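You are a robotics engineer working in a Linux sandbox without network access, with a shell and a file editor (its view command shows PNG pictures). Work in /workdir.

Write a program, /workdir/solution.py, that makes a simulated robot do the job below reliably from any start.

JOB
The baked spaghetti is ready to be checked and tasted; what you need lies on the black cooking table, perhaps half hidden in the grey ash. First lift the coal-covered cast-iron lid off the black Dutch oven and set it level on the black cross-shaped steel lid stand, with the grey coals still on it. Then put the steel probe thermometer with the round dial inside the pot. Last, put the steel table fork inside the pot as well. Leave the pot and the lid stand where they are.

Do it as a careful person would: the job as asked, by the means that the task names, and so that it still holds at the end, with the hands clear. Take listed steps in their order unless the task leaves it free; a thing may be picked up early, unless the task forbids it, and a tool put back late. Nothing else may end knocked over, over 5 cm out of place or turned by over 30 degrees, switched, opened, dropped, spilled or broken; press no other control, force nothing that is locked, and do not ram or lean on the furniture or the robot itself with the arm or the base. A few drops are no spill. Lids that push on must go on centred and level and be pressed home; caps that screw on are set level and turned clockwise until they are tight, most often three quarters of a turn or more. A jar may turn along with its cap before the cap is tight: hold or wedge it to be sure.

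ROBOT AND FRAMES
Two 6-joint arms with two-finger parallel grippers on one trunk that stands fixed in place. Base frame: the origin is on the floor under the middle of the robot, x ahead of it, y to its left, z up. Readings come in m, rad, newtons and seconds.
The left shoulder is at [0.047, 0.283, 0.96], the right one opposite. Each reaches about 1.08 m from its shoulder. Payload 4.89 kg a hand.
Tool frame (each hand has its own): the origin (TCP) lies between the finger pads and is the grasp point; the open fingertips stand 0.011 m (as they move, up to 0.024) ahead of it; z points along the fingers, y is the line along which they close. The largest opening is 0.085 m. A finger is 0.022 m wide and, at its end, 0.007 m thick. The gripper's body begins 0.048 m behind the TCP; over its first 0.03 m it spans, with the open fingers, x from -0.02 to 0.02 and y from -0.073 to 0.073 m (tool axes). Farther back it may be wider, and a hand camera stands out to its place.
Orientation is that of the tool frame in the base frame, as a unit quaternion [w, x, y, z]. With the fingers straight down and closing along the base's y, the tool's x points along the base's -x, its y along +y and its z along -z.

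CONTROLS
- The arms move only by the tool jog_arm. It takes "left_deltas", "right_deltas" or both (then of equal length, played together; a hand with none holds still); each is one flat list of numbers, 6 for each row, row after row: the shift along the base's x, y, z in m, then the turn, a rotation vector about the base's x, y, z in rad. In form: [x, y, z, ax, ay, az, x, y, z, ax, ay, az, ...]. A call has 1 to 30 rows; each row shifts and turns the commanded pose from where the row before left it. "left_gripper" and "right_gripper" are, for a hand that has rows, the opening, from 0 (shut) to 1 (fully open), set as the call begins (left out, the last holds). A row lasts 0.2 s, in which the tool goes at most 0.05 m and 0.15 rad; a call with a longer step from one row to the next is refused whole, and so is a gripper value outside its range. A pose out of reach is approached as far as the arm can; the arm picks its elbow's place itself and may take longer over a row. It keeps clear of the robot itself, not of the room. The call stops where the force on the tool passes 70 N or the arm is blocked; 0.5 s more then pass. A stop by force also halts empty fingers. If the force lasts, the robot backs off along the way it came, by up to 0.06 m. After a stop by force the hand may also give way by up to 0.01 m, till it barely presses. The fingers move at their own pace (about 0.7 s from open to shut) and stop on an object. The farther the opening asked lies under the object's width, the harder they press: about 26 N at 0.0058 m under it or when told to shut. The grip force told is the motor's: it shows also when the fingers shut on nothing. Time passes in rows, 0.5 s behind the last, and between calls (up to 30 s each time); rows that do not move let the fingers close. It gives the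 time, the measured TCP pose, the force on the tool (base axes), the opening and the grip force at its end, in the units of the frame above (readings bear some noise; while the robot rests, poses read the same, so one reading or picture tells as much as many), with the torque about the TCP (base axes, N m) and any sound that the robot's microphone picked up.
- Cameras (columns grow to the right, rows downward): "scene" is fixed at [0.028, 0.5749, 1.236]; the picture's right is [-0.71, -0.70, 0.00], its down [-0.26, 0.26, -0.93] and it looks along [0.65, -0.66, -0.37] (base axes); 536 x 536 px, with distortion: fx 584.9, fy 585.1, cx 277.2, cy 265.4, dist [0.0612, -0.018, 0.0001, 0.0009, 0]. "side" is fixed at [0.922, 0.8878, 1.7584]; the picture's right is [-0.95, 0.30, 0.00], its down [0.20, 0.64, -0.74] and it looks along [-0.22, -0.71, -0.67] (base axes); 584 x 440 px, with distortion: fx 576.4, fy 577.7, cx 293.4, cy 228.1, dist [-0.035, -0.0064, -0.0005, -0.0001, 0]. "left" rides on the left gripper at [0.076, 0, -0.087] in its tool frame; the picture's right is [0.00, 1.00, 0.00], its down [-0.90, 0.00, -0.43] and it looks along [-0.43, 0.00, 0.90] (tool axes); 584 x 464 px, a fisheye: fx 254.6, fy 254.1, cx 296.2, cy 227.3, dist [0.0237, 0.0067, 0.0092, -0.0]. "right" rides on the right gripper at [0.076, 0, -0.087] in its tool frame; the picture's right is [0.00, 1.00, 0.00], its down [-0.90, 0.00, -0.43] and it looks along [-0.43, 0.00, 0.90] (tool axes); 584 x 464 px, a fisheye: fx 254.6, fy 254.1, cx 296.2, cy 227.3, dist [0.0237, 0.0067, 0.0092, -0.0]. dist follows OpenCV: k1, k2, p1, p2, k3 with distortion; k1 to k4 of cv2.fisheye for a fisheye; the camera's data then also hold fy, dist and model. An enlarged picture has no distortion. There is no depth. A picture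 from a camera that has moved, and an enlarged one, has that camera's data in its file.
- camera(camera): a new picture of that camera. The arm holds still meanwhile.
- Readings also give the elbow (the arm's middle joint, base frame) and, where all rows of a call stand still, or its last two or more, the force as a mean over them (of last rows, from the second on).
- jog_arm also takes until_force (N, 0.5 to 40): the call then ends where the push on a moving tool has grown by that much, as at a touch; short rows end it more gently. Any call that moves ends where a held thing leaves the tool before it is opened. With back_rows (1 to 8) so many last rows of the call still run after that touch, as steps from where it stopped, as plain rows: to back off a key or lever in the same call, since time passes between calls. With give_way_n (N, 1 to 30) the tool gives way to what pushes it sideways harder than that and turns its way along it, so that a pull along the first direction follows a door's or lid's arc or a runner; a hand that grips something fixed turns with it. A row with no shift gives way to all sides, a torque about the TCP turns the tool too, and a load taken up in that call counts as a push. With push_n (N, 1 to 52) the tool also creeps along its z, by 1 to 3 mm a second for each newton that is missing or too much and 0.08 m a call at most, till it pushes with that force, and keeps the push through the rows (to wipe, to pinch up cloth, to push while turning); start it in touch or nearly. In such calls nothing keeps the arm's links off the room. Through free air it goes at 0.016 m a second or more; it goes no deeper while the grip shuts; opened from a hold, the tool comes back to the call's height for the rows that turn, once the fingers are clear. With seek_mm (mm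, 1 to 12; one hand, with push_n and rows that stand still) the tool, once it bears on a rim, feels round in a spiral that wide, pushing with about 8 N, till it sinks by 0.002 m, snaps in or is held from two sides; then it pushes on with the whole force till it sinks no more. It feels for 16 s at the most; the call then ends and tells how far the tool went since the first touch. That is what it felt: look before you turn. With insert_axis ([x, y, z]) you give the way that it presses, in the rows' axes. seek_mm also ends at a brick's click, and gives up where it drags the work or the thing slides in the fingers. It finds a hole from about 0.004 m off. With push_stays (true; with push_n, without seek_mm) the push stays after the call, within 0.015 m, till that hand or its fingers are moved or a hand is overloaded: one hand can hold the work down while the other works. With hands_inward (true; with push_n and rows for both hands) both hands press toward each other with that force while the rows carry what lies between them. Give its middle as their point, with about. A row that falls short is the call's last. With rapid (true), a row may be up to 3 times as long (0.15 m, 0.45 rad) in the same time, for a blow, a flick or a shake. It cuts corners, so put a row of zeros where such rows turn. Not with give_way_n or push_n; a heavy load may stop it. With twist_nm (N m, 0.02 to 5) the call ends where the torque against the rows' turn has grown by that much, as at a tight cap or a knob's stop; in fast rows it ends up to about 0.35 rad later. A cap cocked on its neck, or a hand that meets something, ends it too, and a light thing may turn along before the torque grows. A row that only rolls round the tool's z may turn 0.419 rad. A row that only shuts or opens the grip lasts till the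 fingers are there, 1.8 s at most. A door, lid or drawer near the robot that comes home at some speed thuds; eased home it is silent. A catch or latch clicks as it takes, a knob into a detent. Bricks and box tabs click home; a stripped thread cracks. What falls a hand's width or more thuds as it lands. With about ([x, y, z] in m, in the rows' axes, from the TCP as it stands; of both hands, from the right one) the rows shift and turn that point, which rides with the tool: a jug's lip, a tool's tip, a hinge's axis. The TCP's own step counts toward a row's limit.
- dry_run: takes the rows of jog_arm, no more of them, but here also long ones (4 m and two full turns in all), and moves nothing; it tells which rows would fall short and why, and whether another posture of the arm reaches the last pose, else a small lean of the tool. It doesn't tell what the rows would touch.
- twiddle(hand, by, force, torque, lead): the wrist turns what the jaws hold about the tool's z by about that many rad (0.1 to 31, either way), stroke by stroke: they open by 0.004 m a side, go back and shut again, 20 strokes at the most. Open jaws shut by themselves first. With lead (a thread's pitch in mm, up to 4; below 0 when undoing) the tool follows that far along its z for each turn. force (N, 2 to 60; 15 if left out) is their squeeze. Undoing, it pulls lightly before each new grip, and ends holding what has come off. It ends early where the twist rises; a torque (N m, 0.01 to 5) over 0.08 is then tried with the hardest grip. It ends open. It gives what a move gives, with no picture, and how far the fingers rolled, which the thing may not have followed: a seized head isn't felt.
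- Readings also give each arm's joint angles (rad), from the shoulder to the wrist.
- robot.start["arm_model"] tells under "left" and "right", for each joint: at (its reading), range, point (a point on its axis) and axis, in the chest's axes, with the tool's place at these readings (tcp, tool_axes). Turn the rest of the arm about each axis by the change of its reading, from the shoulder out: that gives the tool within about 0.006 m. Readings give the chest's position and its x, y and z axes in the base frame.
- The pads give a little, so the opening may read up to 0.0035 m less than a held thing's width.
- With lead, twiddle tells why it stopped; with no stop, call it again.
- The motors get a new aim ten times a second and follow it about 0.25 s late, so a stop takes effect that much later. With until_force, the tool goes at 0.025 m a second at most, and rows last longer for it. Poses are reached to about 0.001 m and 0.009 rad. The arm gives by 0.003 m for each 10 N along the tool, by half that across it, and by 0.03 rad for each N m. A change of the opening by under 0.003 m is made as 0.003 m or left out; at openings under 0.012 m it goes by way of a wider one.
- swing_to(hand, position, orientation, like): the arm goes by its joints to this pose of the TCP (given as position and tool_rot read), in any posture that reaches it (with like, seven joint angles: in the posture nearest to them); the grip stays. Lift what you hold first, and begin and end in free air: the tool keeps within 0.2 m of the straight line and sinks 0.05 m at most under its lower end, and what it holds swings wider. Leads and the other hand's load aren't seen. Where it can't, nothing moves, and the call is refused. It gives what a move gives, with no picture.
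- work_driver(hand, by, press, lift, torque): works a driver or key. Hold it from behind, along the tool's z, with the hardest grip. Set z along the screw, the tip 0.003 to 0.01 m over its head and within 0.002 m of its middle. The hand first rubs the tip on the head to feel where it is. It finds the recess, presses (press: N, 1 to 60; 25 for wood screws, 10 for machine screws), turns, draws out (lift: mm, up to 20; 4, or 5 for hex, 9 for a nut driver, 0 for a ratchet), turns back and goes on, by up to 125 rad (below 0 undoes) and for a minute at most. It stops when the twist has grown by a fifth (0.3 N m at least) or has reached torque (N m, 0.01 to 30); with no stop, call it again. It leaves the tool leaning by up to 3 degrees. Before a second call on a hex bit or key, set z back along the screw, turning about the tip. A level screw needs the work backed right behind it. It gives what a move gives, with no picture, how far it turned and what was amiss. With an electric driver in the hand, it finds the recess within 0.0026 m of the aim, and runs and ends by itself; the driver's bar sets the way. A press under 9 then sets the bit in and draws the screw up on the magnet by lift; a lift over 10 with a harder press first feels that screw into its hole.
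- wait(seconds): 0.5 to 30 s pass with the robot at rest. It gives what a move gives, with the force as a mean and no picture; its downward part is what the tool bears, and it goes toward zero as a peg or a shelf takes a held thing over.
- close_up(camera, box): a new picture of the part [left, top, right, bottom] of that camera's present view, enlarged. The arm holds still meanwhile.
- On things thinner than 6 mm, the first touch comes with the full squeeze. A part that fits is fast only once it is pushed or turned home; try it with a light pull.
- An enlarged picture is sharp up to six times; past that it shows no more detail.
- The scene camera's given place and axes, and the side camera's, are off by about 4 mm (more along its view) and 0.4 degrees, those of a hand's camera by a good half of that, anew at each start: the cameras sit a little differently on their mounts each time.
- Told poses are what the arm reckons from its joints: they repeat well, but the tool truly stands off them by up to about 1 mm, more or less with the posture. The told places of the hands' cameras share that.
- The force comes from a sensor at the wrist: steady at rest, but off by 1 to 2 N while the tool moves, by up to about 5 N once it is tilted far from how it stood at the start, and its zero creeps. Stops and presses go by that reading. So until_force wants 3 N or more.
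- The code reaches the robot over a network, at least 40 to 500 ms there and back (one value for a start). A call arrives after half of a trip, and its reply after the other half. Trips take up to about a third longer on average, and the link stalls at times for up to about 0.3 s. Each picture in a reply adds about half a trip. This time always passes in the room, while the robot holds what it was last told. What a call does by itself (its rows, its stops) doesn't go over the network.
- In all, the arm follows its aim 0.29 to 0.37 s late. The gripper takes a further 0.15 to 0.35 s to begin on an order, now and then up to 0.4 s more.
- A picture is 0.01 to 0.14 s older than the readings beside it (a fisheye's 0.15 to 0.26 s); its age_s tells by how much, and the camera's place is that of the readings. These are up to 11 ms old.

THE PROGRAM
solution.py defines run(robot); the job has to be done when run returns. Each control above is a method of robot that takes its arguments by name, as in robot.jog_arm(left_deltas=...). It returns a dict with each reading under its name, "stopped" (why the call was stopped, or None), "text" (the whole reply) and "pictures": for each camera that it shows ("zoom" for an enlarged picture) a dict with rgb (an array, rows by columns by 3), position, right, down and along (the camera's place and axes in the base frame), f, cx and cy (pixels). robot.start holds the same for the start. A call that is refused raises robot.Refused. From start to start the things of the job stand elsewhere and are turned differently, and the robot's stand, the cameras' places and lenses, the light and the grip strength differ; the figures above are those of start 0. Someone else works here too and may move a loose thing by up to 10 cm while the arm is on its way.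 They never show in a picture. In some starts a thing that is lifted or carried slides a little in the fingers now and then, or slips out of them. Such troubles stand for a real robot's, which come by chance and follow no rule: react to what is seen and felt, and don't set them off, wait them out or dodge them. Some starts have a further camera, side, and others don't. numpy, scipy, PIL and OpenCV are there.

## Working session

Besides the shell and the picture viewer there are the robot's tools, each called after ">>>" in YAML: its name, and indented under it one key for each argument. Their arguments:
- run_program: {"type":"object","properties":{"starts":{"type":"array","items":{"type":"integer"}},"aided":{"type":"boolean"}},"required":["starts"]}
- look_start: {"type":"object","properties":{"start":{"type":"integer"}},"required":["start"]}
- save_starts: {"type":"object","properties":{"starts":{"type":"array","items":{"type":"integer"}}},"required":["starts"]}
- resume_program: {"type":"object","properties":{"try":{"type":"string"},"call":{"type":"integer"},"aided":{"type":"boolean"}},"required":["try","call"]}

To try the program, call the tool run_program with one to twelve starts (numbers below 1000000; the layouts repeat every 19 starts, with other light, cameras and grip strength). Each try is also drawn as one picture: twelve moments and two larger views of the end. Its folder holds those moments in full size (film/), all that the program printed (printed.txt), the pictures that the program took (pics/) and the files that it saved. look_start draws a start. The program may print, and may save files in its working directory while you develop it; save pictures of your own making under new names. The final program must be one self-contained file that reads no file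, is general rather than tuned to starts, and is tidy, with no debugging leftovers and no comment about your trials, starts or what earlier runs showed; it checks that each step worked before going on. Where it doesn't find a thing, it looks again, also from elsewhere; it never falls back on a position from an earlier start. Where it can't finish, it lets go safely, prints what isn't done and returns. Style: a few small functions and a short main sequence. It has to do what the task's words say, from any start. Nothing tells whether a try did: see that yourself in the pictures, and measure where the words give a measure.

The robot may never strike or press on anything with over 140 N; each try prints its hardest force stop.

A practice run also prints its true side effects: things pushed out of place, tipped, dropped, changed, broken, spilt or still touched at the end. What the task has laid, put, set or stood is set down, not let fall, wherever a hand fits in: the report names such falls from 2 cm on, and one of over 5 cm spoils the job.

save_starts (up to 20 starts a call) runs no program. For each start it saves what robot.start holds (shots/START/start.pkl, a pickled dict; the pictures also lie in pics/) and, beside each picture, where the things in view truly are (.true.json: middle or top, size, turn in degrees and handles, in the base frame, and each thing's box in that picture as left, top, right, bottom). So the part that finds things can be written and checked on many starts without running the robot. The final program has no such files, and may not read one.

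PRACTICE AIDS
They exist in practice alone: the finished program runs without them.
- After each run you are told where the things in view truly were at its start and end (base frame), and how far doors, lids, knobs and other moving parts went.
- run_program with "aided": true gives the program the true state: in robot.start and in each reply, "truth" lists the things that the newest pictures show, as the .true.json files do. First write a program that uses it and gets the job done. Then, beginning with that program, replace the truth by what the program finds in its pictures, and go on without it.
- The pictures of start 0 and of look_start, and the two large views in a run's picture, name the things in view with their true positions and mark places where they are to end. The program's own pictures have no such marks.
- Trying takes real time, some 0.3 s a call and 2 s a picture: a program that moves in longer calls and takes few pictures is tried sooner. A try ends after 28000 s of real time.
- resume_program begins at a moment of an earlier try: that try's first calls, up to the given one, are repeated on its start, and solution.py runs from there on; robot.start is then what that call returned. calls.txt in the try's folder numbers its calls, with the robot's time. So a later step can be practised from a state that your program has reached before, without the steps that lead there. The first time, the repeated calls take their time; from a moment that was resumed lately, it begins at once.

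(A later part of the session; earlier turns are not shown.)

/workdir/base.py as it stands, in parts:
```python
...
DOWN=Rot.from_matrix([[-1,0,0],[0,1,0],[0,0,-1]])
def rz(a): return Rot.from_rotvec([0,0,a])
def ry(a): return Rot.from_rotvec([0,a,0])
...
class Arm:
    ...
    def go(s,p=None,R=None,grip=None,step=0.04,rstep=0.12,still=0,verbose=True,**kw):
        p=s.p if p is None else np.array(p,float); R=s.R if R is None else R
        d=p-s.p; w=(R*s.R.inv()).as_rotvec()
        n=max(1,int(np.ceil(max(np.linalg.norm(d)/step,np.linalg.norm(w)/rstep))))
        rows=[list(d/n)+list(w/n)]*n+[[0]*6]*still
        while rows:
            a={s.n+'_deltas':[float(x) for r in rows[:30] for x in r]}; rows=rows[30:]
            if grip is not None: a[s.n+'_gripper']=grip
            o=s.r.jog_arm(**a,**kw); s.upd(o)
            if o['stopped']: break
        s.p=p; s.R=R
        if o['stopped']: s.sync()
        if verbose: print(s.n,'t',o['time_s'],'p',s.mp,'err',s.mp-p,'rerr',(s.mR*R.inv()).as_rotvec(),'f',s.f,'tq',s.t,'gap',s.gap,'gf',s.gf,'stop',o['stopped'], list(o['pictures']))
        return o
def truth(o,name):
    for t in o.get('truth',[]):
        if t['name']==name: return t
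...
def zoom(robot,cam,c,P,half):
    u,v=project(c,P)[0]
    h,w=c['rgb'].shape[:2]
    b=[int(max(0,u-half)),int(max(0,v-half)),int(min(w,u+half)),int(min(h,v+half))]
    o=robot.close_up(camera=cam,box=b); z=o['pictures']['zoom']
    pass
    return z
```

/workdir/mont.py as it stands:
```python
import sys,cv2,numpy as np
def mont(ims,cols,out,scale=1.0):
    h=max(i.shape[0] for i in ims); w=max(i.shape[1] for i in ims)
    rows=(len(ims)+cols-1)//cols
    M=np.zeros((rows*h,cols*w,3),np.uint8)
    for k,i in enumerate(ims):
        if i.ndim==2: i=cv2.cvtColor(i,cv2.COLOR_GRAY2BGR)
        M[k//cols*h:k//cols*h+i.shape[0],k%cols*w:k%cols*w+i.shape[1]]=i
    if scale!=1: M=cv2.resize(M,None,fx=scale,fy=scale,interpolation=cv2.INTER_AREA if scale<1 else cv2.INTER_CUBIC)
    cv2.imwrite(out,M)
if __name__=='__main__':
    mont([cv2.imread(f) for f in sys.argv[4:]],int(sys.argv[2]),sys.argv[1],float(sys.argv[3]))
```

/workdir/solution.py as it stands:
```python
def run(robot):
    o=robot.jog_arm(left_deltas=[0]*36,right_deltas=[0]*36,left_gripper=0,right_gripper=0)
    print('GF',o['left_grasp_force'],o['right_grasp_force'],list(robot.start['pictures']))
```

View /workdir/v/a.png

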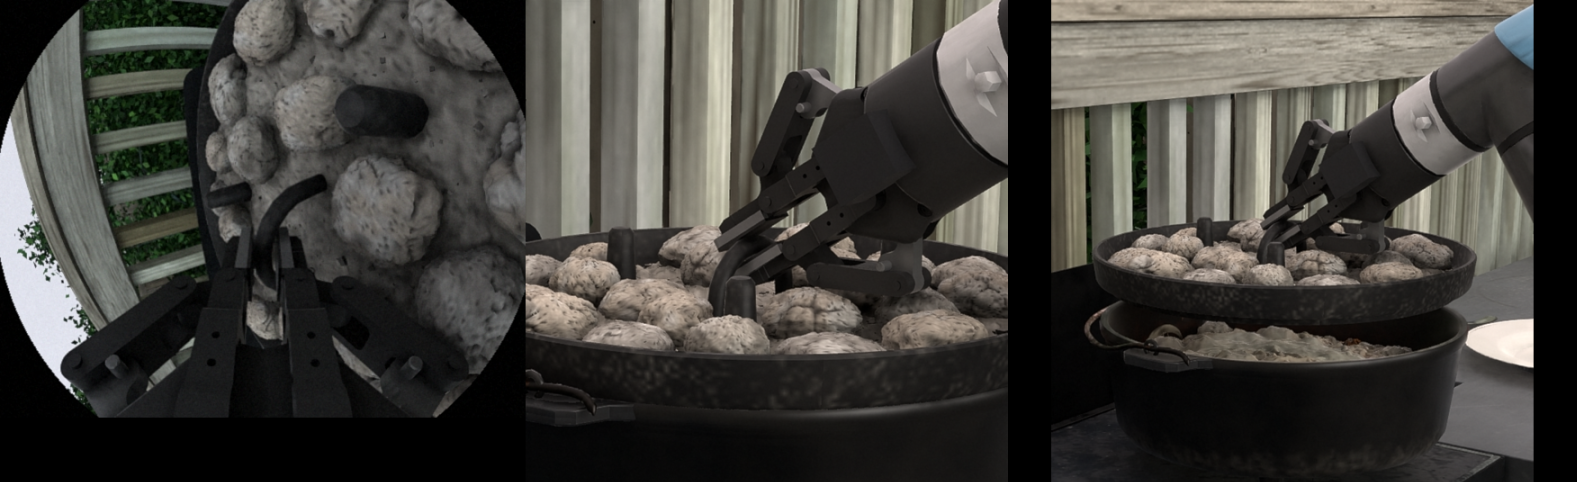

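>>> run_program:
  starts: [1,2,3,4,5,6,7,8,9,10,19,26]

```text
start 1: the program ran to its end; ended at 3 s after 1 calls; force stops 0; side effects: none; picture: runs/006_start1/film.png
truly, at the start (base frame, m): dutch oven lid middle [0.649, -0.236, 0.863], turned -177.0 degrees; lid stand top top [0.72, 0.26, 0.737], turned -135.0 degrees; probe thermometer middle [0.52, 0.029, 0.714], turned -90.0 degrees; dutch oven middle [0.65, -0.234, 0.777], turned -177.0 degrees; fork middle [0.561, 0.305, 0.71], turned 0.0 degrees; ashed coal middle [0.533, -0.172, 0.858], turned 158.0 degrees; ashed coal middle [0.522, -0.226, 0.856], turned -58.0 degrees; ashed coal middle [0.578, -0.236, 0.861], turned -74.0 degrees; ashed coal middle [0.575, -0.135, 0.86], turned -102.0 degrees; ashed coal middle [0.529, -0.281, 0.862], turned 79.0 degrees; ashed coal middle [0.61, -0.195, 0.858], turned -90.0 degrees; ashed coal middle [0.629, -0.145, 0.859], turned -136.0 degrees; ashed coal middle [0.607, -0.291, 0.861], turned 37.0 degrees; ashed coal middle [0.566, -0.331, 0.86], turned 0.0 degrees; ashed coal middle [0.676, -0.176, 0.86], turned 68.0 degrees; ashed coal middle [0.669, -0.109, 0.858], turned -28.0 degrees
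truly, at the end (base frame, m): dutch oven lid middle [0.649, -0.236, 0.863], turned -177.0 degrees; lid stand top top [0.72, 0.26, 0.737], turned -135.0 degrees; probe thermometer middle [0.52, 0.029, 0.714], turned -90.0 degrees; dutch oven middle [0.65, -0.234, 0.777], turned -177.0 degrees; fork middle [0.561, 0.305, 0.71], turned 0.0 degrees; ashed coal middle [0.533, -0.172, 0.858], turned 158.0 degrees; ashed coal middle [0.522, -0.226, 0.856], turned -58.0 degrees; ashed coal middle [0.578, -0.236, 0.861], turned -74.0 degrees; ashed coal middle [0.575, -0.135, 0.86], turned -102.0 degrees; ashed coal middle [0.529, -0.281, 0.862], turned 79.0 degrees; ashed coal middle [0.61, -0.195, 0.858], turned -90.0 degrees; ashed coal middle [0.629, -0.145, 0.859], turned -136.0 degrees; ashed coal middle [0.607, -0.291, 0.861], turned 37.0 degrees; ashed coal middle [0.566, -0.331, 0.86], turned 0.0 degrees; ashed coal middle [0.676, -0.176, 0.86], turned 68.0 degrees; ashed coal middle [0.669, -0.109, 0.858], turned -28.0 degrees
GF 17.6 16.7 ['scene', 'right', 'left', 'side']

start 2: the program ran to its end; ended at 3 s after 1 calls; force stops 0; side effects: none; picture: runs/006_start2/film.png
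truly, at the start (base frame, m): dutch oven lid middle [0.831, -0.273, 0.863], turned 180.0 degrees; lid stand top top [0.87, 0.21, 0.737], turned -135.0 degrees; probe thermometer middle [0.67, -0.021, 0.714], turned -90.0 degrees; dutch oven middle [0.832, -0.271, 0.777], turned 180.0 degrees; fork middle [0.71, 0.255, 0.71], turned 0.0 degrees; ashed coal middle [0.704, -0.256, 0.856], turned -61.0 degrees; ashed coal middle [0.709, -0.311, 0.862], turned 76.0 degrees; ashed coal middle [0.719, -0.203, 0.858], turned 155.0 degrees; ashed coal middle [0.76, -0.269, 0.861], turned -77.0 degrees; ashed coal middle [0.743, -0.363, 0.86], turned -3.0 degrees; ashed coal middle [0.762, -0.169, 0.86], turned -105.0 degrees; ashed coal middle [0.786, -0.326, 0.861], turned 34.0 degrees; ashed coal middle [0.794, -0.23, 0.858], turned -93.0 degrees; ashed coal middle [0.816, -0.181, 0.859], turned -139.0 degrees; ashed coal middle [0.8, -0.395, 0.857], turned -118.0 degrees; ashed coal middle [0.861, -0.214, 0.86], turned 65.0 degrees
truly, at the end (base frame, m): dutch oven lid middle [0.831, -0.273, 0.863], turned 180.0 degrees; lid stand top top [0.87, 0.21, 0.737], turned -135.0 degrees; probe thermometer middle [0.67, -0.021, 0.714], turned -90.0 degrees; dutch oven middle [0.832, -0.271, 0.777], turned 180.0 degrees; fork middle [0.71, 0.255, 0.71], turned 0.0 degrees; ashed coal middle [0.704, -0.256, 0.856], turned -61.0 degrees; ashed coal middle [0.709, -0.311, 0.862], turned 76.0 degrees; ashed coal middle [0.719, -0.203, 0.858], turned 155.0 degrees; ashed coal middle [0.76, -0.269, 0.861], turned -77.0 degrees; ashed coal middle [0.743, -0.363, 0.86], turned -3.0 degrees; ashed coal middle [0.762, -0.169, 0.86], turned -105.0 degrees; ashed coal middle [0.786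, -0.326, 0.861], turned 34.0 degrees; ashed coal middle [0.794, -0.23, 0.858], turned -93.0 degrees; ashed coal middle [0.816, -0.181, 0.859], turned -139.0 degrees; ashed coal middle [0.8, -0.395, 0.857], turned -118.0 degrees; ashed coal middle [0.861, -0.214, 0.86], turned 65.0 degrees
GF 22.2 20.4 ['scene', 'right', 'left', 'side']

start 3: the program ran to its end; ended at 3 s after 1 calls; force stops 0; side effects: none; picture: runs/006_start3/film.png
truly, at the start (base frame, m): dutch oven lid middle [0.737, -0.304, 0.865], turned 94.0 degrees; lid stand top top [0.72, 0.11, 0.737], turned -135.0 degrees; probe thermometer middle [0.52, -0.121, 0.714], turned -90.0 degrees; dutch oven middle [0.737, -0.305, 0.777], turned 94.0 degrees; fork middle [0.56, 0.155, 0.71], turned 0.0 degrees; ashed coal middle [0.606, -0.336, 0.858], turned -103.0 degrees; ashed coal middle [0.654, -0.343, 0.862], turned -73.0 degrees; ashed coal middle [0.651, -0.399, 0.858], turned 166.0 degrees; ashed coal middle [0.612, -0.283, 0.858], turned 155.0 degrees; ashed coal middle [0.704, -0.352, 0.86], turned 41.0 degrees; ashed coal middle [0.681, -0.264, 0.863], turned -51.0 degrees; ashed coal middle [0.701, -0.428, 0.861], turned -161.0 degrees; wire bail middle [0.642, -0.31, 0.835], turned to -0.0 degrees (shut 0.0, open 90.0); ashed coal middle [0.64, -0.224, 0.861], turned -89.0 degrees; ashed coal middle [0.749, -0.381, 0.862], turned -71.0 degrees; ashed coal middle [0.76, -0.431, 0.859], turned 122.0 degrees
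truly, at the end (base frame, m): dutch oven lid middle [0.737, -0.304, 0.865], turned 94.0 degrees; lid stand top top [0.72, 0.11, 0.737], turned -135.0 degrees; probe thermometer middle [0.52, -0.121, 0.714], turned -90.0 degrees; dutch oven middle [0.737, -0.305, 0.777], turned 94.0 degrees; fork middle [0.56, 0.155, 0.71], turned 0.0 degrees; ashed coal middle [0.606, -0.336, 0.858], turned -103.0 degrees; ashed coal middle [0.654, -0.343, 0.862], turned -73.0 degrees; ashed coal middle [0.651, -0.399, 0.858], turned 166.0 degrees; ashed coal middle [0.612, -0.283, 0.858], turned 155.0 degrees; ashed coal middle [0.704, -0.352, 0.86], turned 41.0 degrees; ashed coal middle [0.681, -0.264, 0.863], turned -51.0 degrees; ashed coal middle [0.701, -0.428, 0.861], turned -161.0 degrees; wire bail middle [0.642, -0.31, 0.835], turned to -0.0 degrees (shut 0.0, open 90.0); ashed coal middle [0.64, -0.224, 0.861], turned -89.0 degrees; ashed coal middle [0.749, -0.381, 0.862], turned -71.0 degrees; ashed coal middle [0.76, -0.431, 0.859], turned 122.0 degrees
truly, parts that move: wire bail turns from 0 (shut) to 90 (open) degrees: -0 at the start, -0 to -0 on the way, -0 at the end
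GF 21.8 22.0 ['scene', 'right', 'left', 'side']

start 4: the program ran to its end; ended at 3 s after 1 calls; force stops 0; side effects: none; picture: runs/006_start4/film.png
truly, at the start (base frame, m): dutch oven lid middle [0.886, -0.323, 0.865], turned 93.0 degrees; lid stand top top [0.87, 0.16, 0.737], turned -135.0 degrees; probe thermometer middle [0.67, -0.071, 0.714], turned -90.0 degrees; dutch oven middle [0.887, -0.324, 0.777], turned 93.0 degrees; fork middle [0.71, 0.205, 0.71], turned 0.0 degrees; ashed coal middle [0.762, -0.301, 0.858], turned 157.0 degrees; ashed coal middle [0.755, -0.352, 0.858], turned -104.0 degrees
truly, at the end (base frame, m): dutch oven lid middle [0.886, -0.323, 0.865], turned 93.0 degrees; lid stand top top [0.87, 0.16, 0.737], turned -135.0 degrees; probe thermometer middle [0.67, -0.071, 0.714], turned -90.0 degrees; dutch oven middle [0.887, -0.324, 0.777], turned 93.0 degrees; fork middle [0.71, 0.205, 0.71], turned 0.0 degrees; ashed coal middle [0.762, -0.301, 0.858], turned 157.0 degrees; ashed coal middle [0.755, -0.352, 0.858], turned -104.0 degrees
GF 27.6 17.9 ['scene', 'right', 'left', 'side']

start 5: the program ran to its end; ended at 3 s after 1 calls; force stops 0; side effects: none; picture: runs/006_start5/film.png
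truly, at the start (base frame, m): dutch oven lid middle [0.748, -0.274, 0.863], turned 2.0 degrees; lid stand top top [0.82, 0.21, 0.737], turned -135.0 degrees; probe thermometer middle [0.62, -0.021, 0.714], turned -90.0 degrees; dutch oven middle [0.747, -0.275, 0.777], turned 2.0 degrees; fork middle [0.66, 0.255, 0.71], turned 0.0 degrees; ashed coal middle [0.626, -0.233, 0.86], turned 107.0 degrees; ashed coal middle [0.62, -0.292, 0.857], turned 30.0 degrees; ashed coal middle [0.632, -0.342, 0.862], turned 93.0 degrees; ashed coal middle [0.671, -0.283, 0.86], turned -163.0 degrees; ashed coal middle [0.656, -0.183, 0.857], turned 73.0 degrees; ashed coal middle [0.701, -0.24, 0.858], turned -52.0 degrees; ashed coal middle [0.673, -0.375, 0.856], turned -18.0 degrees; ashed coal middle [0.712, -0.19, 0.861], turned -165.0 degrees; ashed coal middle [0.72, -0.333, 0.86], turned -112.0 degrees; ashed coal middle [0.721, -0.144, 0.857], turned 165.0 degrees; ashed coal middle [0.726, -0.4, 0.858], turned 152.0 degrees
truly, at the end (base frame, m): dutch oven lid middle [0.748, -0.274, 0.863], turned 2.0 degrees; lid stand top top [0.82, 0.21, 0.737], turned -135.0 degrees; probe thermometer middle [0.62, -0.021, 0.714], turned -90.0 degrees; dutch oven middle [0.747, -0.275, 0.777], turned 2.0 degrees; fork middle [0.66, 0.255, 0.71], turned 0.0 degrees; ashed coal middle [0.626, -0.233, 0.86], turned 107.0 degrees; ashed coal middle [0.62, -0.292, 0.857], turned 30.0 degrees; ashed coal middle [0.632, -0.342, 0.862], turned 93.0 degrees; ashed coal middle [0.671, -0.283, 0.86], turned -163.0 degrees; ashed coal middle [0.656, -0.183, 0.857], turned 73.0 degrees; ashed coal middle [0.701, -0.24, 0.858], turned -52.0 degrees; ashed coal middle [0.673, -0.375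, 0.856], turned -18.0 degrees; ashed coal middle [0.712, -0.19, 0.861], turned -165.0 degrees; ashed coal middle [0.72, -0.333, 0.86], turned -112.0 degrees; ashed coal middle [0.721, -0.144, 0.857], turned 165.0 degrees; ashed coal middle [0.726, -0.4, 0.858], turned 152.0 degrees
GF 30.6 30.0 ['scene', 'right', 'left', 'side']

start 6: the program ran to its end; ended at 3 s after 1 calls; force stops 0; side effects: none; picture: runs/006_start6/film.png
truly, at the start (base frame, m): dutch oven lid middle [0.82, -0.371, 0.863], turned -180.0 degrees; lid stand top top [0.87, 0.16, 0.737], turned -135.0 degrees; probe thermometer middle [0.67, -0.071, 0.714], turned -90.0 degrees; dutch oven middle [0.821, -0.369, 0.777], turned -180.0 degrees; fork middle [0.71, 0.205, 0.71], turned 0.0 degrees; ashed coal middle [0.708, -0.301, 0.858], turned 155.0 degrees; ashed coal middle [0.693, -0.355, 0.856], turned -61.0 degrees; ashed coal middle [0.751, -0.267, 0.86], turned -105.0 degrees; ashed coal middle [0.698, -0.41, 0.862], turned 77.0 degrees; ashed coal middle [0.749, -0.367, 0.861], turned -76.0 degrees; ashed coal middle [0.783, -0.329, 0.858], turned -92.0 degrees; ashed coal middle [0.805, -0.279, 0.859], turned -139.0 degrees; ashed coal middle [0.733, -0.461, 0.86], turned -3.0 degrees; ashed coal middle [0.776, -0.424, 0.861], turned 35.0 degrees; ashed coal middle [0.846, -0.245, 0.858], turned -30.0 degrees
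truly, at the end (base frame, m): dutch oven lid middle [0.82, -0.371, 0.863], turned -180.0 degrees; lid stand top top [0.87, 0.16, 0.737], turned -135.0 degrees; probe thermometer middle [0.67, -0.071, 0.714], turned -90.0 degrees; dutch oven middle [0.821, -0.369, 0.777], turned -180.0 degrees; fork middle [0.71, 0.205, 0.71], turned 0.0 degrees; ashed coal middle [0.708, -0.301, 0.858], turned 155.0 degrees; ashed coal middle [0.693, -0.355, 0.856], turned -61.0 degrees; ashed coal middle [0.751, -0.267, 0.86], turned -105.0 degrees; ashed coal middle [0.698, -0.41, 0.862], turned 77.0 degrees; ashed coal middle [0.749, -0.367, 0.861], turned -76.0 degrees; ashed coal middle [0.783, -0.329, 0.858], turned -92.0 degrees; ashed coal middle [0.805, -0.279, 0.859], turned -139.0 degrees; ashed coal middle [0.733, -0.461, 0.86], turned -3.0 degrees; ashed coal middle [0.776, -0.424, 0.861], turned 35.0 degrees; ashed coal middle [0.846, -0.245, 0.858], turned -30.0 degrees
GF 34.7 33.0 ['scene', 'right', 'left', 'side']

start 7: the program ran to its end; ended at 3 s after 1 calls; force stops 0; side effects: none; picture: runs/006_start7/film.png
truly, at the start (base frame, m): dutch oven lid middle [0.756, -0.357, 0.863], turned -92.0 degrees; lid stand top top [0.82, 0.16, 0.737], turned -135.0 degrees; probe thermometer middle [0.62, -0.071, 0.714], turned -90.0 degrees; dutch oven middle [0.755, -0.356, 0.777], turned -92.0 degrees; fork middle [0.66, 0.205, 0.71], turned 0.0 degrees; ashed coal middle [0.632, -0.327, 0.858], turned 58.0 degrees; ashed coal middle [0.66, -0.276, 0.856], turned -112.0 degrees; ashed coal middle [0.695, -0.238, 0.862], turned 0.0 degrees; ashed coal middle [0.664, -0.37, 0.859], turned -51.0 degrees; ashed coal middle [0.699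, -0.325, 0.86], turned 154.0 degrees; ashed coal middle [0.746, -0.229, 0.857], turned -63.0 degrees; ashed coal middle [0.65, -0.424, 0.86], turned -17.0 degrees; ashed coal middle [0.752, -0.28, 0.86], turned 103.0 degrees; ashed coal middle [0.713, -0.393, 0.858], turned -4.0 degrees; ashed coal middle [0.805, -0.238, 0.86], turned 13.0 degrees; ashed coal middle [0.793, -0.313, 0.858], turned -145.0 degrees
truly, at the end (base frame, m): dutch oven lid middle [0.756, -0.357, 0.863], turned -92.0 degrees; lid stand top top [0.82, 0.16, 0.737], turned -135.0 degrees; probe thermometer middle [0.62, -0.071, 0.714], turned -90.0 degrees; dutch oven middle [0.755, -0.356, 0.777], turned -92.0 degrees; fork middle [0.66, 0.205, 0.71], turned 0.0 degrees; ashed coal middle [0.632, -0.327, 0.858], turned 58.0 degrees; ashed coal middle [0.66, -0.276, 0.856], turned -112.0 degrees; ashed coal middle [0.695, -0.238, 0.862], turned 0.0 degrees; ashed coal middle [0.664, -0.37, 0.859], turned -51.0 degrees; ashed coal middle [0.699, -0.325, 0.86], turned 154.0 degrees; ashed coal middle [0.746, -0.229, 0.857], turned -63.0 degrees; ashed coal middle [0.65, -0.424, 0.86], turned -17.0 degrees; ashed coal middle [0.752, -0.28, 0.86], turned 103.0 degrees; ashed coal middle [0.713, -0.393, 0.858], turned -4.0 degrees; ashed coal middle [0.805, -0.238, 0.86], turned 13.0 degrees; ashed coal middle [0.793, -0.313, 0.858], turned -145.0 degrees
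GF 23.8 33.0 ['scene', 'right', 'left', 'side']

start 8: the program ran to its end; ended at 3 s after 1 calls; force stops 0; side effects: none; picture: runs/006_start8/film.png
truly, at the start (base frame, m): dutch oven lid middle [0.888, -0.44, 0.863], turned -10.0 degrees; lid stand top top [0.93, -0.059, 0.737], turned -38.0 degrees; probe thermometer middle [0.72, -0.171, 0.714], turned -90.0 degrees; dutch oven middle [0.887, -0.441, 0.777], turned -10.0 degrees; fork middle [0.76, 0.105, 0.71], turned 0.0 degrees; ashed coal middle [0.761, -0.483, 0.862], turned 82.0 degrees; ashed coal middle [0.76, -0.432, 0.857], turned 18.0 degrees; ashed coal middle [0.777, -0.375, 0.86], turned 95.0 degrees; ashed coal middle [0.795, -0.524, 0.856], turned -30.0 degrees; ashed coal middle [0.811, -0.433, 0.86], turned -175.0 degrees; ashed coal middle [0.817, -0.332, 0.857], turned 61.0 degrees; ashed coal middle [0.849, -0.492, 0.86], turned -124.0 degrees; ashed coal middle [0.85, -0.397, 0.858], turned -63.0 degrees; ashed coal middle [0.841, -0.559, 0.858], turned 140.0 degrees; ashed coal middle [0.87, -0.35, 0.861], turned -177.0 degrees; ashed coal middle [0.888, -0.533, 0.859], turned 31.0 degrees
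truly, at the end (base frame, m): dutch oven lid middle [0.888, -0.44, 0.863], turned -10.0 degrees; lid stand top top [0.93, -0.059, 0.737], turned -38.0 degrees; probe thermometer middle [0.72, -0.171, 0.714], turned -90.0 degrees; dutch oven middle [0.887, -0.441, 0.777], turned -10.0 degrees; fork middle [0.76, 0.105, 0.71], turned 0.0 degrees; ashed coal middle [0.761, -0.483, 0.862], turned 82.0 degrees; ashed coal middle [0.76, -0.432, 0.857], turned 18.0 degrees; ashed coal middle [0.777, -0.375, 0.86], turned 95.0 degrees; ashed coal middle [0.795, -0.524, 0.856], turned -30.0 degrees; ashed coal middle [0.811, -0.433, 0.86], turned -175.0 degrees; ashed coal middle [0.817, -0.332, 0.857], turned 61.0 degrees; ashed coal middle [0.849, -0.492, 0.86], turned -124.0 degrees; ashed coal middle [0.85, -0.397, 0.858], turned -63.0 degrees; ashed coal middle [0.841, -0.559, 0.858], turned 140.0 degrees; ashed coal middle [0.87, -0.35, 0.861], turned -177.0 degrees; ashed coal middle [0.888, -0.533, 0.859], turned 31.0 degrees
GF 26.4 26.8 ['scene', 'right', 'left', 'side']

start 9: the program ran to its end; ended at 3 s after 1 calls; force stops 0; side effects: none; picture: runs/006_start9/film.png
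truly, at the start (base frame, m): dutch oven lid middle [0.933, -0.405, 0.863], turned -89.0 degrees; lid stand top top [0.92, 0.06, 0.737], turned -135.0 degrees; probe thermometer middle [0.72, -0.171, 0.714], turned -90.0 degrees; dutch oven middle [0.933, -0.405, 0.777], turned -89.0 degrees; fork middle [0.76, 0.105, 0.71], turned 0.0 degrees; ashed coal middle [0.808, -0.381, 0.858], turned 61.0 degrees; ashed coal middle [0.832, -0.477, 0.86], turned -14.0 degrees; ashed coal middle [0.842, -0.422, 0.859], turned -48.0 degrees; ashed coal middle [0.834, -0.329, 0.856], turned -109.0 degrees; ashed coal middle [0.866, -0.519, 0.858], turned -114.0 degrees; ashed coal middle [0.874, -0.376, 0.86], turned 157.0 degrees; ashed coal middle [0.892, -0.443, 0.858], turned -2.0 degrees; ashed coal middle [0.867, -0.289, 0.862], turned 2.0 degrees; ashed coal middle [0.931, -0.476, 0.861], turned 14.0 degrees; ashed coal middle [0.919, -0.532, 0.856], turned 30.0 degrees; ashed coal middle [0.925, -0.328, 0.86], turned 106.0 degrees
truly, at the end (base frame, m): dutch oven lid middle [0.933, -0.405, 0.863], turned -89.0 degrees; lid stand top top [0.92, 0.06, 0.737], turned -135.0 degrees; probe thermometer middle [0.72, -0.171, 0.714], turned -90.0 degrees; dutch oven middle [0.933, -0.405, 0.777], turned -89.0 degrees; fork middle [0.76, 0.105, 0.71], turned 0.0 degrees; ashed coal middle [0.808, -0.381, 0.858], turned 61.0 degrees; ashed coal middle [0.832, -0.477, 0.86], turned -14.0 degrees; ashed coal middle [0.842, -0.422, 0.859], turned -48.0 degrees; ashed coal middle [0.834, -0.329, 0.856], turned -109.0 degrees; ashed coal middle [0.866, -0.519, 0.858], turned -114.0 degrees; ashed coal middle [0.874, -0.376, 0.86], turned 157.0 degrees; ashed coal middle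 [0.892, -0.443, 0.858], turned -2.0 degrees; ashed coal middle [0.867, -0.289, 0.862], turned 2.0 degrees; ashed coal middle [0.931, -0.476, 0.861], turned 14.0 degrees; ashed coal middle [0.919, -0.532, 0.856], turned 30.0 degrees; ashed coal middle [0.925, -0.328, 0.86], turned 106.0 degrees
GF 22.3 23.3 ['scene', 'right', 'left', 'side']

start 10: the program ran to its end; ended at 3 s after 1 calls; force stops 0; side effects: none; picture: runs/006_start10/film.png
truly, at the start (base frame, m): dutch oven lid middle [0.939, -0.088, 0.868], turned -90.0 degrees; lid stand top top [0.92, 0.26, 0.737], turned -135.0 degrees; probe thermometer middle [0.72, 0.029, 0.714], turned -90.0 degrees; dutch oven middle [0.937, -0.087, 0.777], turned -90.0 degrees; fork middle [0.761, 0.305, 0.71], turned 0.0 degrees
truly, at the end (base frame, m): dutch oven lid middle [0.939, -0.088, 0.868], turned -90.0 degrees; lid stand top top [0.92, 0.26, 0.737], turned -135.0 degrees; probe thermometer middle [0.72, 0.029, 0.714], turned -90.0 degrees; dutch oven middle [0.937, -0.087, 0.777], turned -90.0 degrees; fork middle [0.761, 0.305, 0.71], turned 0.0 degrees
GF 21.9 22.0 ['scene', 'right', 'left', 'side']

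start 19: the program ran to its end; ended at 3 s after 1 calls; force stops 0; side effects: none; picture: runs/006_start19/film.png
truly, at the start (base frame, m): dutch oven lid middle [0.78, -0.179, 0.863], turned 91.0 degrees; lid stand top top [0.77, 0.16, 0.737], turned -135.0 degrees; probe thermometer middle [0.57, -0.071, 0.714], turned -90.0 degrees; dutch oven middle [0.782, -0.18, 0.777], turned 91.0 degrees; fork middle [0.61, 0.205, 0.71], turned 0.0 degrees; ashed coal middle [0.65, -0.204, 0.857], turned -106.0 degrees; ashed coal middle [0.657, -0.152, 0.857], turned 153.0 degrees; ashed coal middle [0.696, -0.214, 0.861], turned -76.0 degrees; ashed coal middle [0.689, -0.27, 0.857], turned 163.0 degrees; ashed coal middle [0.688, -0.094, 0.86], turned -92.0 degrees; wire bail middle [0.687, -0.18, 0.835], turned to -0.0 degrees (shut 0.0, open 90.0); ashed coal middle [0.726, -0.136, 0.861], turned -54.0 degrees; ashed coal middle [0.746, -0.225, 0.858], turned 38.0 degrees; ashed coal middle [0.738, -0.301, 0.86], turned -164.0 degrees; ashed coal middle [0.739, -0.058, 0.862], turned -12.0 degrees; ashed coal middle [0.782, -0.108, 0.861], turned -165.0 degrees
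truly, at the end (base frame, m): dutch oven lid middle [0.78, -0.179, 0.863], turned 91.0 degrees; lid stand top top [0.77, 0.16, 0.737], turned -135.0 degrees; probe thermometer middle [0.57, -0.071, 0.714], turned -90.0 degrees; dutch oven middle [0.782, -0.18, 0.777], turned 91.0 degrees; fork middle [0.61, 0.205, 0.71], turned 0.0 degrees; ashed coal middle [0.65, -0.204, 0.857], turned -106.0 degrees; ashed coal middle [0.657, -0.152, 0.857], turned 153.0 degrees; ashed coal middle [0.696, -0.214, 0.861], turned -76.0 degrees; ashed coal middle [0.689, -0.27, 0.857], turned 163.0 degrees; ashed coal middle [0.688, -0.094, 0.86], turned -92.0 degrees; wire bail middle [0.687, -0.18, 0.835], turned to -0.0 degrees (shut 0.0, open 90.0); ashed coal middle [0.726, -0.136, 0.861], turned -54.0 degrees; ashed coal middle [0.746, -0.225, 0.858], turned 38.0 degrees; ashed coal middle [0.738, -0.301, 0.86], turned -164.0 degrees; ashed coal middle [0.739, -0.058, 0.862], turned -12.0 degrees; ashed coal middle [0.782, -0.108, 0.861], turned -165.0 degrees
truly, parts that move: wire bail turns from 0 (shut) to 90 (open) degrees: -0 at the start, -0 to -0 on the way, -0 at the end
GF 10.8 18.5 ['scene', 'right', 'left', 'side']

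start 26: the program ran to its end; ended at 3 s after 1 calls; force stops 0; side effects: none; picture: runs/006_start26/film.png
truly, at the start (base frame, m): dutch oven lid middle [0.756, -0.357, 0.863], turned -92.0 degrees; lid stand top top [0.82, 0.16, 0.737], turned -135.0 degrees; probe thermometer middle [0.62, -0.071, 0.714], turned -90.0 degrees; dutch oven middle [0.755, -0.356, 0.777], turned -92.0 degrees; fork middle [0.66, 0.205, 0.71], turned 0.0 degrees; ashed coal middle [0.632, -0.327, 0.858], turned 58.0 degrees; ashed coal middle [0.664, -0.37, 0.859], turned -51.0 degrees; ashed coal middle [0.699, -0.325, 0.86], turned 154.0 degrees; ashed coal middle [0.65, -0.423, 0.86], turned -17.0 degrees; ashed coal middle [0.66, -0.276, 0.856], turned -112.0 degrees; ashed coal middle [0.713, -0.393, 0.858], turned -4.0 degrees; ashed coal middle [0.695, -0.237, 0.862], turned 0.0 degrees; ashed coal middle [0.684, -0.467, 0.858], turned -117.0 degrees; ashed coal middle [0.752, -0.28, 0.86], turned 103.0 degrees; ashed coal middle [0.751, -0.428, 0.861], turned 12.0 degrees; ashed coal middle [0.793, -0.313, 0.858], turned -145.0 degrees
truly, at the end (base frame, m): dutch oven lid middle [0.756, -0.357, 0.863], turned -92.0 degrees; lid stand top top [0.82, 0.16, 0.737], turned -135.0 degrees; probe thermometer middle [0.62, -0.071, 0.714], turned -90.0 degrees; dutch oven middle [0.755, -0.356, 0.777], turned -92.0 degrees; fork middle [0.66, 0.205, 0.71], turned 0.0 degrees; ashed coal middle [0.632, -0.327, 0.858], turned 58.0 degrees; ashed coal middle [0.664, -0.37, 0.859], turned -51.0 degrees; ashed coal middle [0.699, -0.325, 0.86], turned 154.0 degrees; ashed coal middle [0.65, -0.423, 0.86], turned -17.0 degrees; ashed coal middle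 [0.66, -0.276, 0.856], turned -112.0 degrees; ashed coal middle [0.713, -0.393, 0.858], turned -4.0 degrees; ashed coal middle [0.695, -0.237, 0.862], turned 0.0 degrees; ashed coal middle [0.684, -0.467, 0.858], turned -117.0 degrees; ashed coal middle [0.752, -0.28, 0.86], turned 103.0 degrees; ashed coal middle [0.751, -0.428, 0.861], turned 12.0 degrees; ashed coal middle [0.793, -0.313, 0.858], turned -145.0 degrees
GF 22.6 21.9 ['scene', 'right', 'left', 'side']
```

```bash
cd /workdir; python3 - <<'E'
import re
s=open('base.py').read()
s=s.replace("""if verbose: print(s.n,'t',o['time_s'],'p',s.mp,'err',s.mp-p,'rerr',(s.mR*R.inv()).as_rotvec(),'f',s.f,'tq',s.t,'gap',s.gap,'gf',s.gf,'stop',o['stopped'], list(o['pictures']))""",
"""if verbose: print(s.mp,'e',((s.mp-p)*1000).round(1),'f',s.f,'tq',s.t,'gap',s.gap,'gf',s.gf,(o['stopped'] or '')[25:60])""")
open('base.py','w').write(s)
E
cat > e5.py <<'E'
def drag(R,d):
    R.go(R.p+0.03*d,step=0.003,until_force=5,verbose=False)
    for k in range(8):
        R.go(R.p+0.001*d,still=2,verbose=False)
        if -R.f@d>12: break
    print('pressed',R.f,R.gap)
    for k in range(3): R.go(R.p+[0,0,0.004],step=0.001,still=2)
    R.go(R.p-0.006*d,verbose=False)
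def run(robot):
    s=robot.start
    L=Arm(robot,'left'); R=Arm(robot,'right')
    lid=truth(s,'dutch oven lid')
    h=np.array(lid['handles'][0]); yaw=np.radians(lid['yaw'])
    n=rz(yaw).apply([0,-1,0])
    Rg=rz(yaw)*DOWN
    print('pad')
    R.go(h+[0,0,0.06],Rg,grip=0.3,verbose=False); R.go(h+[0,0,-0.005],verbose=False)
    drag(R,n)
    print('back')
    R.go(h+[0,0,0.05],verbose=False); R.go(h+[0,0,0.05]-0.025*n,grip=0,still=4,verbose=False); R.go(h+[0,0,-0.003]-0.025*n,verbose=False)
    drag(R,n)
    print('side')
    R.go(h+[0,0,0.05]-0.025*n,verbose=False); R.go(R=rz(yaw-np.pi/2)*DOWN,verbose=False); R.go(h+[0,0,-0.003]-0.025*n,verbose=False)
    drag(R,n)
    print('backdrive')
    R.go(h+[0,0,0.06],verbose=False); R.go(R=Rg,grip=0.3,verbose=False); R.go(h+[0,0,0.005],verbose=False); R.go(grip=0,still=6)
    for k in range(5): R.go(R.p+0.002*n,still=2)
    R.go(h+[0,0,0.005],verbose=False); R.go(grip=0.3,still=4,verbose=False); R.go(h+[0,0,0.2],verbose=False)
    R.go([0.6,-0.75,1.1],DOWN,grip=1,verbose=False)
    c=robot.camera(camera='right')['pictures']['right']
    zoom(robot,'right',c,[0.65,-1.0,0.75],90)
E
cat base.py e5.py > solution.py
```

```text
(no output)
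```

>>> run_program:
  starts: [0]
  aided: true

```text
start 0: the program ran to its end; ended at 101 s after 53 calls; force stops 0; side effects: none; picture: runs/007_start0/film.png
truly, at the start (base frame, m): dutch oven lid middle [0.78, -0.179, 0.863], turned 91.0 degrees; lid stand top top [0.77, 0.16, 0.737], turned -135.0 degrees; probe thermometer middle [0.57, -0.071, 0.714], turned -90.0 degrees; dutch oven middle [0.782, -0.18, 0.777], turned 91.0 degrees; fork middle [0.61, 0.205, 0.71], turned 0.0 degrees; ashed coal middle [0.65, -0.204, 0.857], turned -106.0 degrees; ashed coal middle [0.657, -0.152, 0.857], turned 153.0 degrees; ashed coal middle [0.696, -0.214, 0.861], turned -76.0 degrees; ashed coal middle [0.688, -0.094, 0.86], turned -92.0 degrees; ashed coal middle [0.689, -0.269, 0.857], turned 163.0 degrees; wire bail middle [0.687, -0.18, 0.835], turned to -0.0 degrees (shut 0.0, open 90.0); ashed coal middle [0.726, -0.136, 0.861], turned -54.0 degrees; ashed coal middle [0.746, -0.225, 0.858], turned 38.0 degrees; ashed coal middle [0.738, -0.3, 0.86], turned -164.0 degrees; ashed coal middle [0.739, -0.058, 0.862], turned -12.0 degrees; ashed coal middle [0.782, -0.108, 0.861], turned -165.0 degrees
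truly, at the end (base frame, m): dutch oven lid middle [0.784, -0.179, 0.863], turned 91.0 degrees; lid stand top top [0.77, 0.16, 0.737], turned -135.0 degrees; probe thermometer middle [0.57, -0.071, 0.714], turned -90.0 degrees; dutch oven middle [0.782, -0.18, 0.777], turned 91.0 degrees; fork middle [0.61, 0.205, 0.71], turned 0.0 degrees; dinner plate middle [0.612, -0.872, 0.712], turned -90.0 degrees
truly, parts that move: wire bail turns from 0 (shut) to 90 (open) degrees: -0 at the start, -0 to -0 on the way, -0 at the end
pad
pressed [-12.   -1.1   1.2] 0.0281
[ 0.7928 -0.1782  0.8832] e [-3.5 -0.  -2.9] f [-13.   -0.7  -5.4] tq [-0.07 -0.08  0.03] gap 0.0281 gf 6.1 
[ 0.7924 -0.1786  0.8869] e [-3.9 -0.4 -3.2] f [-11.3   0.9  -5.5] tq [-0.12 -0.13  0.02] gap 0.0277 gf 4.8 
[ 0.7928 -0.1784  0.8905] e [-3.5 -0.2 -3.6] f [-12.7  -1.1  -6.3] tq [-0.05 -0.06  0.04] gap 0.0277 gf 5.7 
back
pressed [-15.2  -1.4   2.3] 0.0
[ 0.7659 -0.1796  0.8853] e [-3.9 -0.1 -3.8] f [-14.1  -1.2  -3.8] tq [-0.05  0.    0.01] gap 0.0 gf 20.4 
[ 0.7658 -0.1793  0.8885] e [-4.   0.2 -4.6] f [-12.5  -0.6  -6.6] tq [-0.03  0.07 -0.01] gap 0.0 gf 20.6 
[ 0.7662 -0.179   0.8923] e [-3.6  0.5 -4.8] f [-11.9  -0.5  -6.3] tq [-0.05  0.16  0.  ] gap 0.0 gf 20.6 
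side
pressed [-15.1  -1.7   2.2] 0.0
[ 0.7674 -0.1788  0.884 ] e [-4.  -0.1 -3.8] f [-13.3  -1.2  -5.6] tq [0.   0.06 0.  ] gap 0.0 gf 15.9 
[ 0.7676 -0.1785  0.8875] e [-3.8  0.2 -4.3] f [-12.9  -0.7  -5.8] tq [-0.03  0.06  0.  ] gap 0.0 gf 16.3 
[ 0.7676 -0.1781  0.8929] e [-3.8  0.6 -2.9] f [-9.8  0.6 -4.2] tq [ 0.01  0.11 -0.01] gap 0.0 gf 16.1 
backdrive
[ 0.7822 -0.1793  0.8923] e [ 2.2 -0.3  0.3] f [6.4 0.7 0. ] tq [-0.05 -0.11  0.13] gap 0.0096 gf 25.2 
[ 0.7823 -0.1793  0.8923] e [ 0.3 -0.3  0.3] f [-0.3  0.   0.1] tq [-0.06 -0.09  0.08] gap 0.0096 gf 25.4 
[ 0.7823 -0.1793  0.8923] e [-1.7 -0.4  0.3] f [-5.6 -0.6  0. ] tq [-0.02 -0.07  0.08] gap 0.0096 gf 25.6 
[ 0.7831 -0.1789  0.8924] e [-2.9 -0.   0.4] f [-11.2  -1.4   1.3] tq [-0.02  0.03  0.1 ] gap 0.0096 gf 25.2 
[ 0.7833 -0.1789  0.8924] e [-4.7 -0.   0.4] f [-15.1  -1.7   1.2] tq [-0.03  0.05  0.1 ] gap 0.0096 gf 25.2 
[ 0.7834 -0.1789  0.8924] e [-6.6 -0.1  0.4] f [-23.8  -2.4   3. ] tq [-0.08  0.11  0.08] gap 0.0096 gf 25.6
```

```bash
cd /workdir; python3 mont.py v/a.png 3 0.9 $(ls runs/007_start0/pics/*_{zoom,right}.png | grep -v 000_); cat shots/*/pics/*.true.json | grep -o '"name": "[^"]*"' | sort | uniq -c
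```

```text
    728 "name": "ashed coal"
     76 "name": "dutch oven lid"
     76 "name": "dutch oven"
     76 "name": "fork"
     76 "name": "lid stand top"
     76 "name": "probe thermometer"
     20 "name": "wire bail"
```

View /workdir/v/a.png

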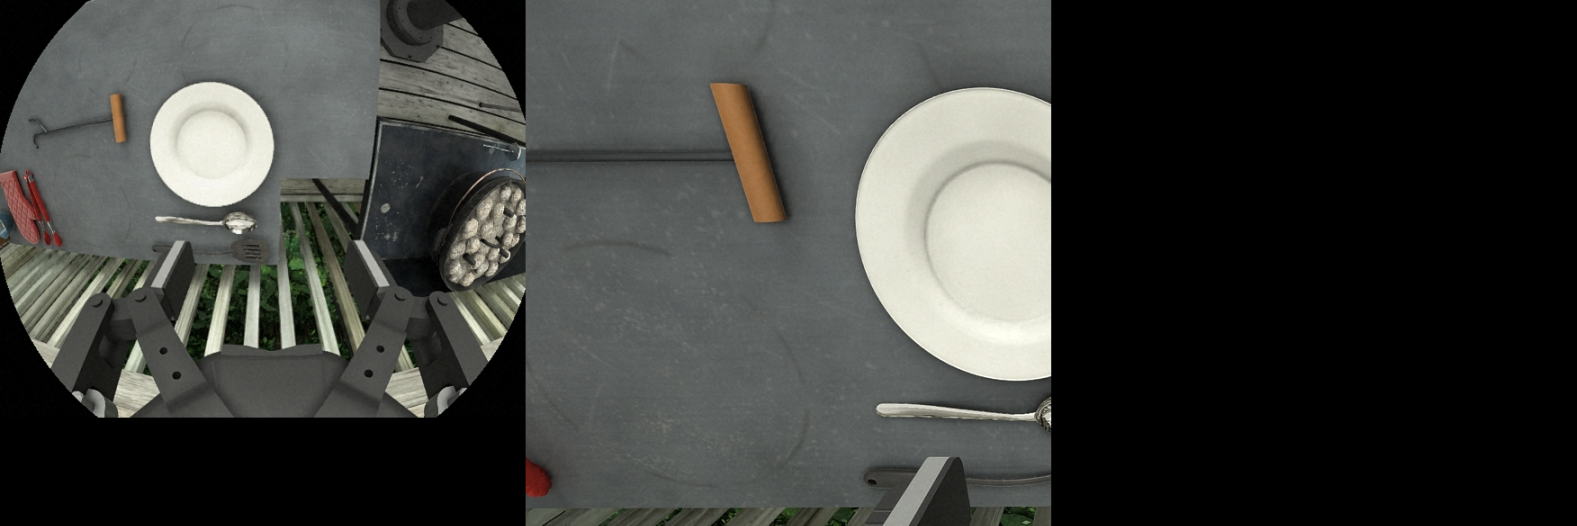

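```bash
cd /workdir; cat > e6.py <<'E'
def run(robot):
    s=robot.start
    L=Arm(robot,'left'); R=Arm(robot,'right')
    lid=truth(s,'dutch oven lid')
    h=np.array(lid['handles'][0]); yaw=np.radians(lid['yaw'])
    th=np.radians(46)
    Rg=rz(yaw+np.pi/2)*ry(-th)*rz(np.pi/2)*DOWN
    z=Rg.apply([0,0,1]); h=h-[0,0,0.001]
    R.go(h-0.08*z+[0,0,0.03],Rg,grip=0.25,verbose=False)
    R.go(h-0.035*z,step=0.02,still=3)
    R.go(h,step=0.004,until_force=6)
    R.go(grip=0.17,still=4)
    R.go(h+0.03*z,step=0.002,until_force=8)
    print('s',(R.mp-h)@z+0.0238)
    zoom(robot,'scene',s['pictures']['scene'],h,50)
    R.go(grip=0,still=6)
    g=R.p.copy()
    c=robot.camera(camera='right')['pictures']['right']
    zoom(robot,'right',c,h,70)
    zoom(robot,'scene',s['pictures']['scene'],h,50)
    for k in range(7):
        o=R.go(R.p+[0,0,0.005],still=3)
        if o['stopped']: break
    o=robot.camera(camera='scene'); print(truth(o,'dutch oven lid'))
    c=robot.camera(camera='right')['pictures']['right']
    zoom(robot,'right',c,R.mp-0.02*z,70)
    zoom(robot,'scene',s['pictures']['scene'],h+[0,0,0.03],50)
    R.go(g,step=0.005,verbose=False,until_force=40)
    R.go(grip=0.2,still=4,verbose=False)
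    R.go(R.p-0.06*z,verbose=False)
E
cat base.py e6.py > solution.py
```

```text
(no output)
```

>>> run_program:
  starts: [26]
  aided: true

```text
start 26: the program ran to its end; ended at 39 s after 24 calls; force stops 0; side effects: none; picture: runs/008_start26/film.png
truly, at the start (base frame, m): dutch oven lid middle [0.756, -0.357, 0.863], turned -92.0 degrees; lid stand top top [0.82, 0.16, 0.737], turned -135.0 degrees; probe thermometer middle [0.62, -0.071, 0.714], turned -90.0 degrees; dutch oven middle [0.755, -0.356, 0.777], turned -92.0 degrees; fork middle [0.66, 0.205, 0.71], turned 0.0 degrees; ashed coal middle [0.632, -0.327, 0.858], turned 58.0 degrees; ashed coal middle [0.664, -0.37, 0.859], turned -51.0 degrees; ashed coal middle [0.699, -0.325, 0.86], turned 154.0 degrees; ashed coal middle [0.65, -0.423, 0.86], turned -17.0 degrees; ashed coal middle [0.66, -0.276, 0.856], turned -112.0 degrees; ashed coal middle [0.713, -0.393, 0.858], turned -4.0 degrees; ashed coal middle [0.695, -0.237, 0.862], turned 0.0 degrees; ashed coal middle [0.684, -0.467, 0.858], turned -117.0 degrees; ashed coal middle [0.752, -0.28, 0.86], turned 103.0 degrees; ashed coal middle [0.751, -0.428, 0.861], turned 12.0 degrees; ashed coal middle [0.793, -0.313, 0.858], turned -145.0 degrees
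truly, at the end (base frame, m): dutch oven lid middle [0.758, -0.357, 0.863], turned -91.0 degrees; lid stand top top [0.82, 0.16, 0.737], turned -135.0 degrees; probe thermometer middle [0.62, -0.071, 0.714], turned -90.0 degrees; dutch oven middle [0.755, -0.356, 0.777], turned -92.0 degrees; fork middle [0.66, 0.205, 0.71], turned 0.0 degrees; ashed coal middle [0.714, -0.393, 0.858], turned -4.0 degrees; ashed coal middle [0.697, -0.319, 0.86], turned 163.0 degrees; ashed coal middle [0.666, -0.37, 0.859], turned -50.0 degrees; ashed coal middle [0.753, -0.428, 0.861], turned 12.0 degrees; ashed coal middle [0.753, -0.279, 0.86], turned 103.0 degrees; ashed coal middle [0.794, -0.312, 0.858], turned -145.0 degrees; ashed coal middle [0.633, -0.328, 0.858], turned 58.0 degrees; ashed coal middle [0.652, -0.424, 0.86], turned -15.0 degrees; ashed coal middle [0.81, -0.403, 0.861], turned 122.0 degrees; ashed coal middle [0.661, -0.277, 0.856], turned -111.0 degrees; ashed coal middle [0.686, -0.468, 0.858], turned -115.0 degrees
truly, parts that move: wire bail turns from 0 (shut) to 90 (open) degrees: -0 at the start, -0 to -0 on the way, -0 at the end
[ 0.7308 -0.3565  0.9108] e [-0.  -0.4  0.5] f [ 1.7 -0.2 -2.7] tq [-0.01 -0.08 -0.01] gap 0.0208 gf 0.0 
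[ 0.756  -0.3572  0.8873] e [ 0.  -0.2  1.3] f [ 1.5 -0.2 -2.7] tq [-0.02 -0.11  0.  ] gap 0.0208 gf 0.1 
[ 0.7561 -0.357   0.8863] e [0.1 0.  0.3] f [ 1.4 -0.1 -2.3] tq [-0.02 -0.09 -0.02] gap 0.0147 gf 0.0 
[ 0.7667 -0.3584  0.8784] e [-10.9  -0.6  13.2] f [ 2.5 -0.9  0.5] tq [0.  0.1 0. ] gap 0.0147 gf 0.1 hand): the force on the tool change
s 0.036806797149534
[ 0.7669 -0.3579  0.8762] e [ 0.2  0.5 -2.2] f [ 5.  -0.1 -2.5] tq [ 0.09  0.01 -0.17] gap 0.0145 gf 23.6 
[ 0.7669 -0.3579  0.8762] e [ 0.2  0.5 -7.2] f [  6.2  -0.1 -11.9] tq [ 0.12 -0.07 -0.11] gap 0.0145 gf 23.3 
[ 0.7667 -0.3579  0.8763] e [  0.    0.5 -12.1] f [  3.9   2.  -21.3] tq [ 0.06 -0.22 -0.17] gap 0.0141 gf 24.2 
[ 0.7684 -0.3581  0.8805] e [  1.7   0.3 -12.9] f [  0.4   1.1 -38.8] tq [ 0.   -0.48 -0.08] gap 0.0115 gf 29.2 
[ 0.7663 -0.3582  0.8961] e [-0.4  0.2 -2.3] f [  1.8  -0.2 -39.1] tq [-0.05 -0.47 -0.03] gap 0.0115 gf 28.9 
[ 0.7666 -0.3581  0.902 ] e [-0.1  0.3 -1.4] f [  1.9  -0.6 -39.3] tq [ 0.   -0.46  0.01] gap 0.0115 gf 29.1 
[ 0.7666 -0.3581  0.9068] e [-0.1  0.3 -1.6] f [  2.   -0.1 -39.3] tq [-0.05 -0.45 -0.04] gap 0.0115 gf 29.3 
[ 0.7665 -0.3579  0.911 ] e [-0.2  0.5 -2.4] f [  1.7   0.1 -38.8] tq [-0.07 -0.44 -0.06] gap 0.0115 gf 28.8 
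{'name': 'dutch oven lid', 'centre': [0.757, -0.357, 0.896], 'size': [0.337, 0.337, 0.06], 'yaw': -91.0, 'tilt': 1, 'foot_top_z': [0.863, 0.93], 'handles': [[0.757, -0.357, 0.92]]}
```

```bash
cd /workdir; python3 mont.py v/a.png 3 0.9 $(ls runs/008_start26/pics/*_zoom.png | grep -v 000_)
```

```text
(no output)
```

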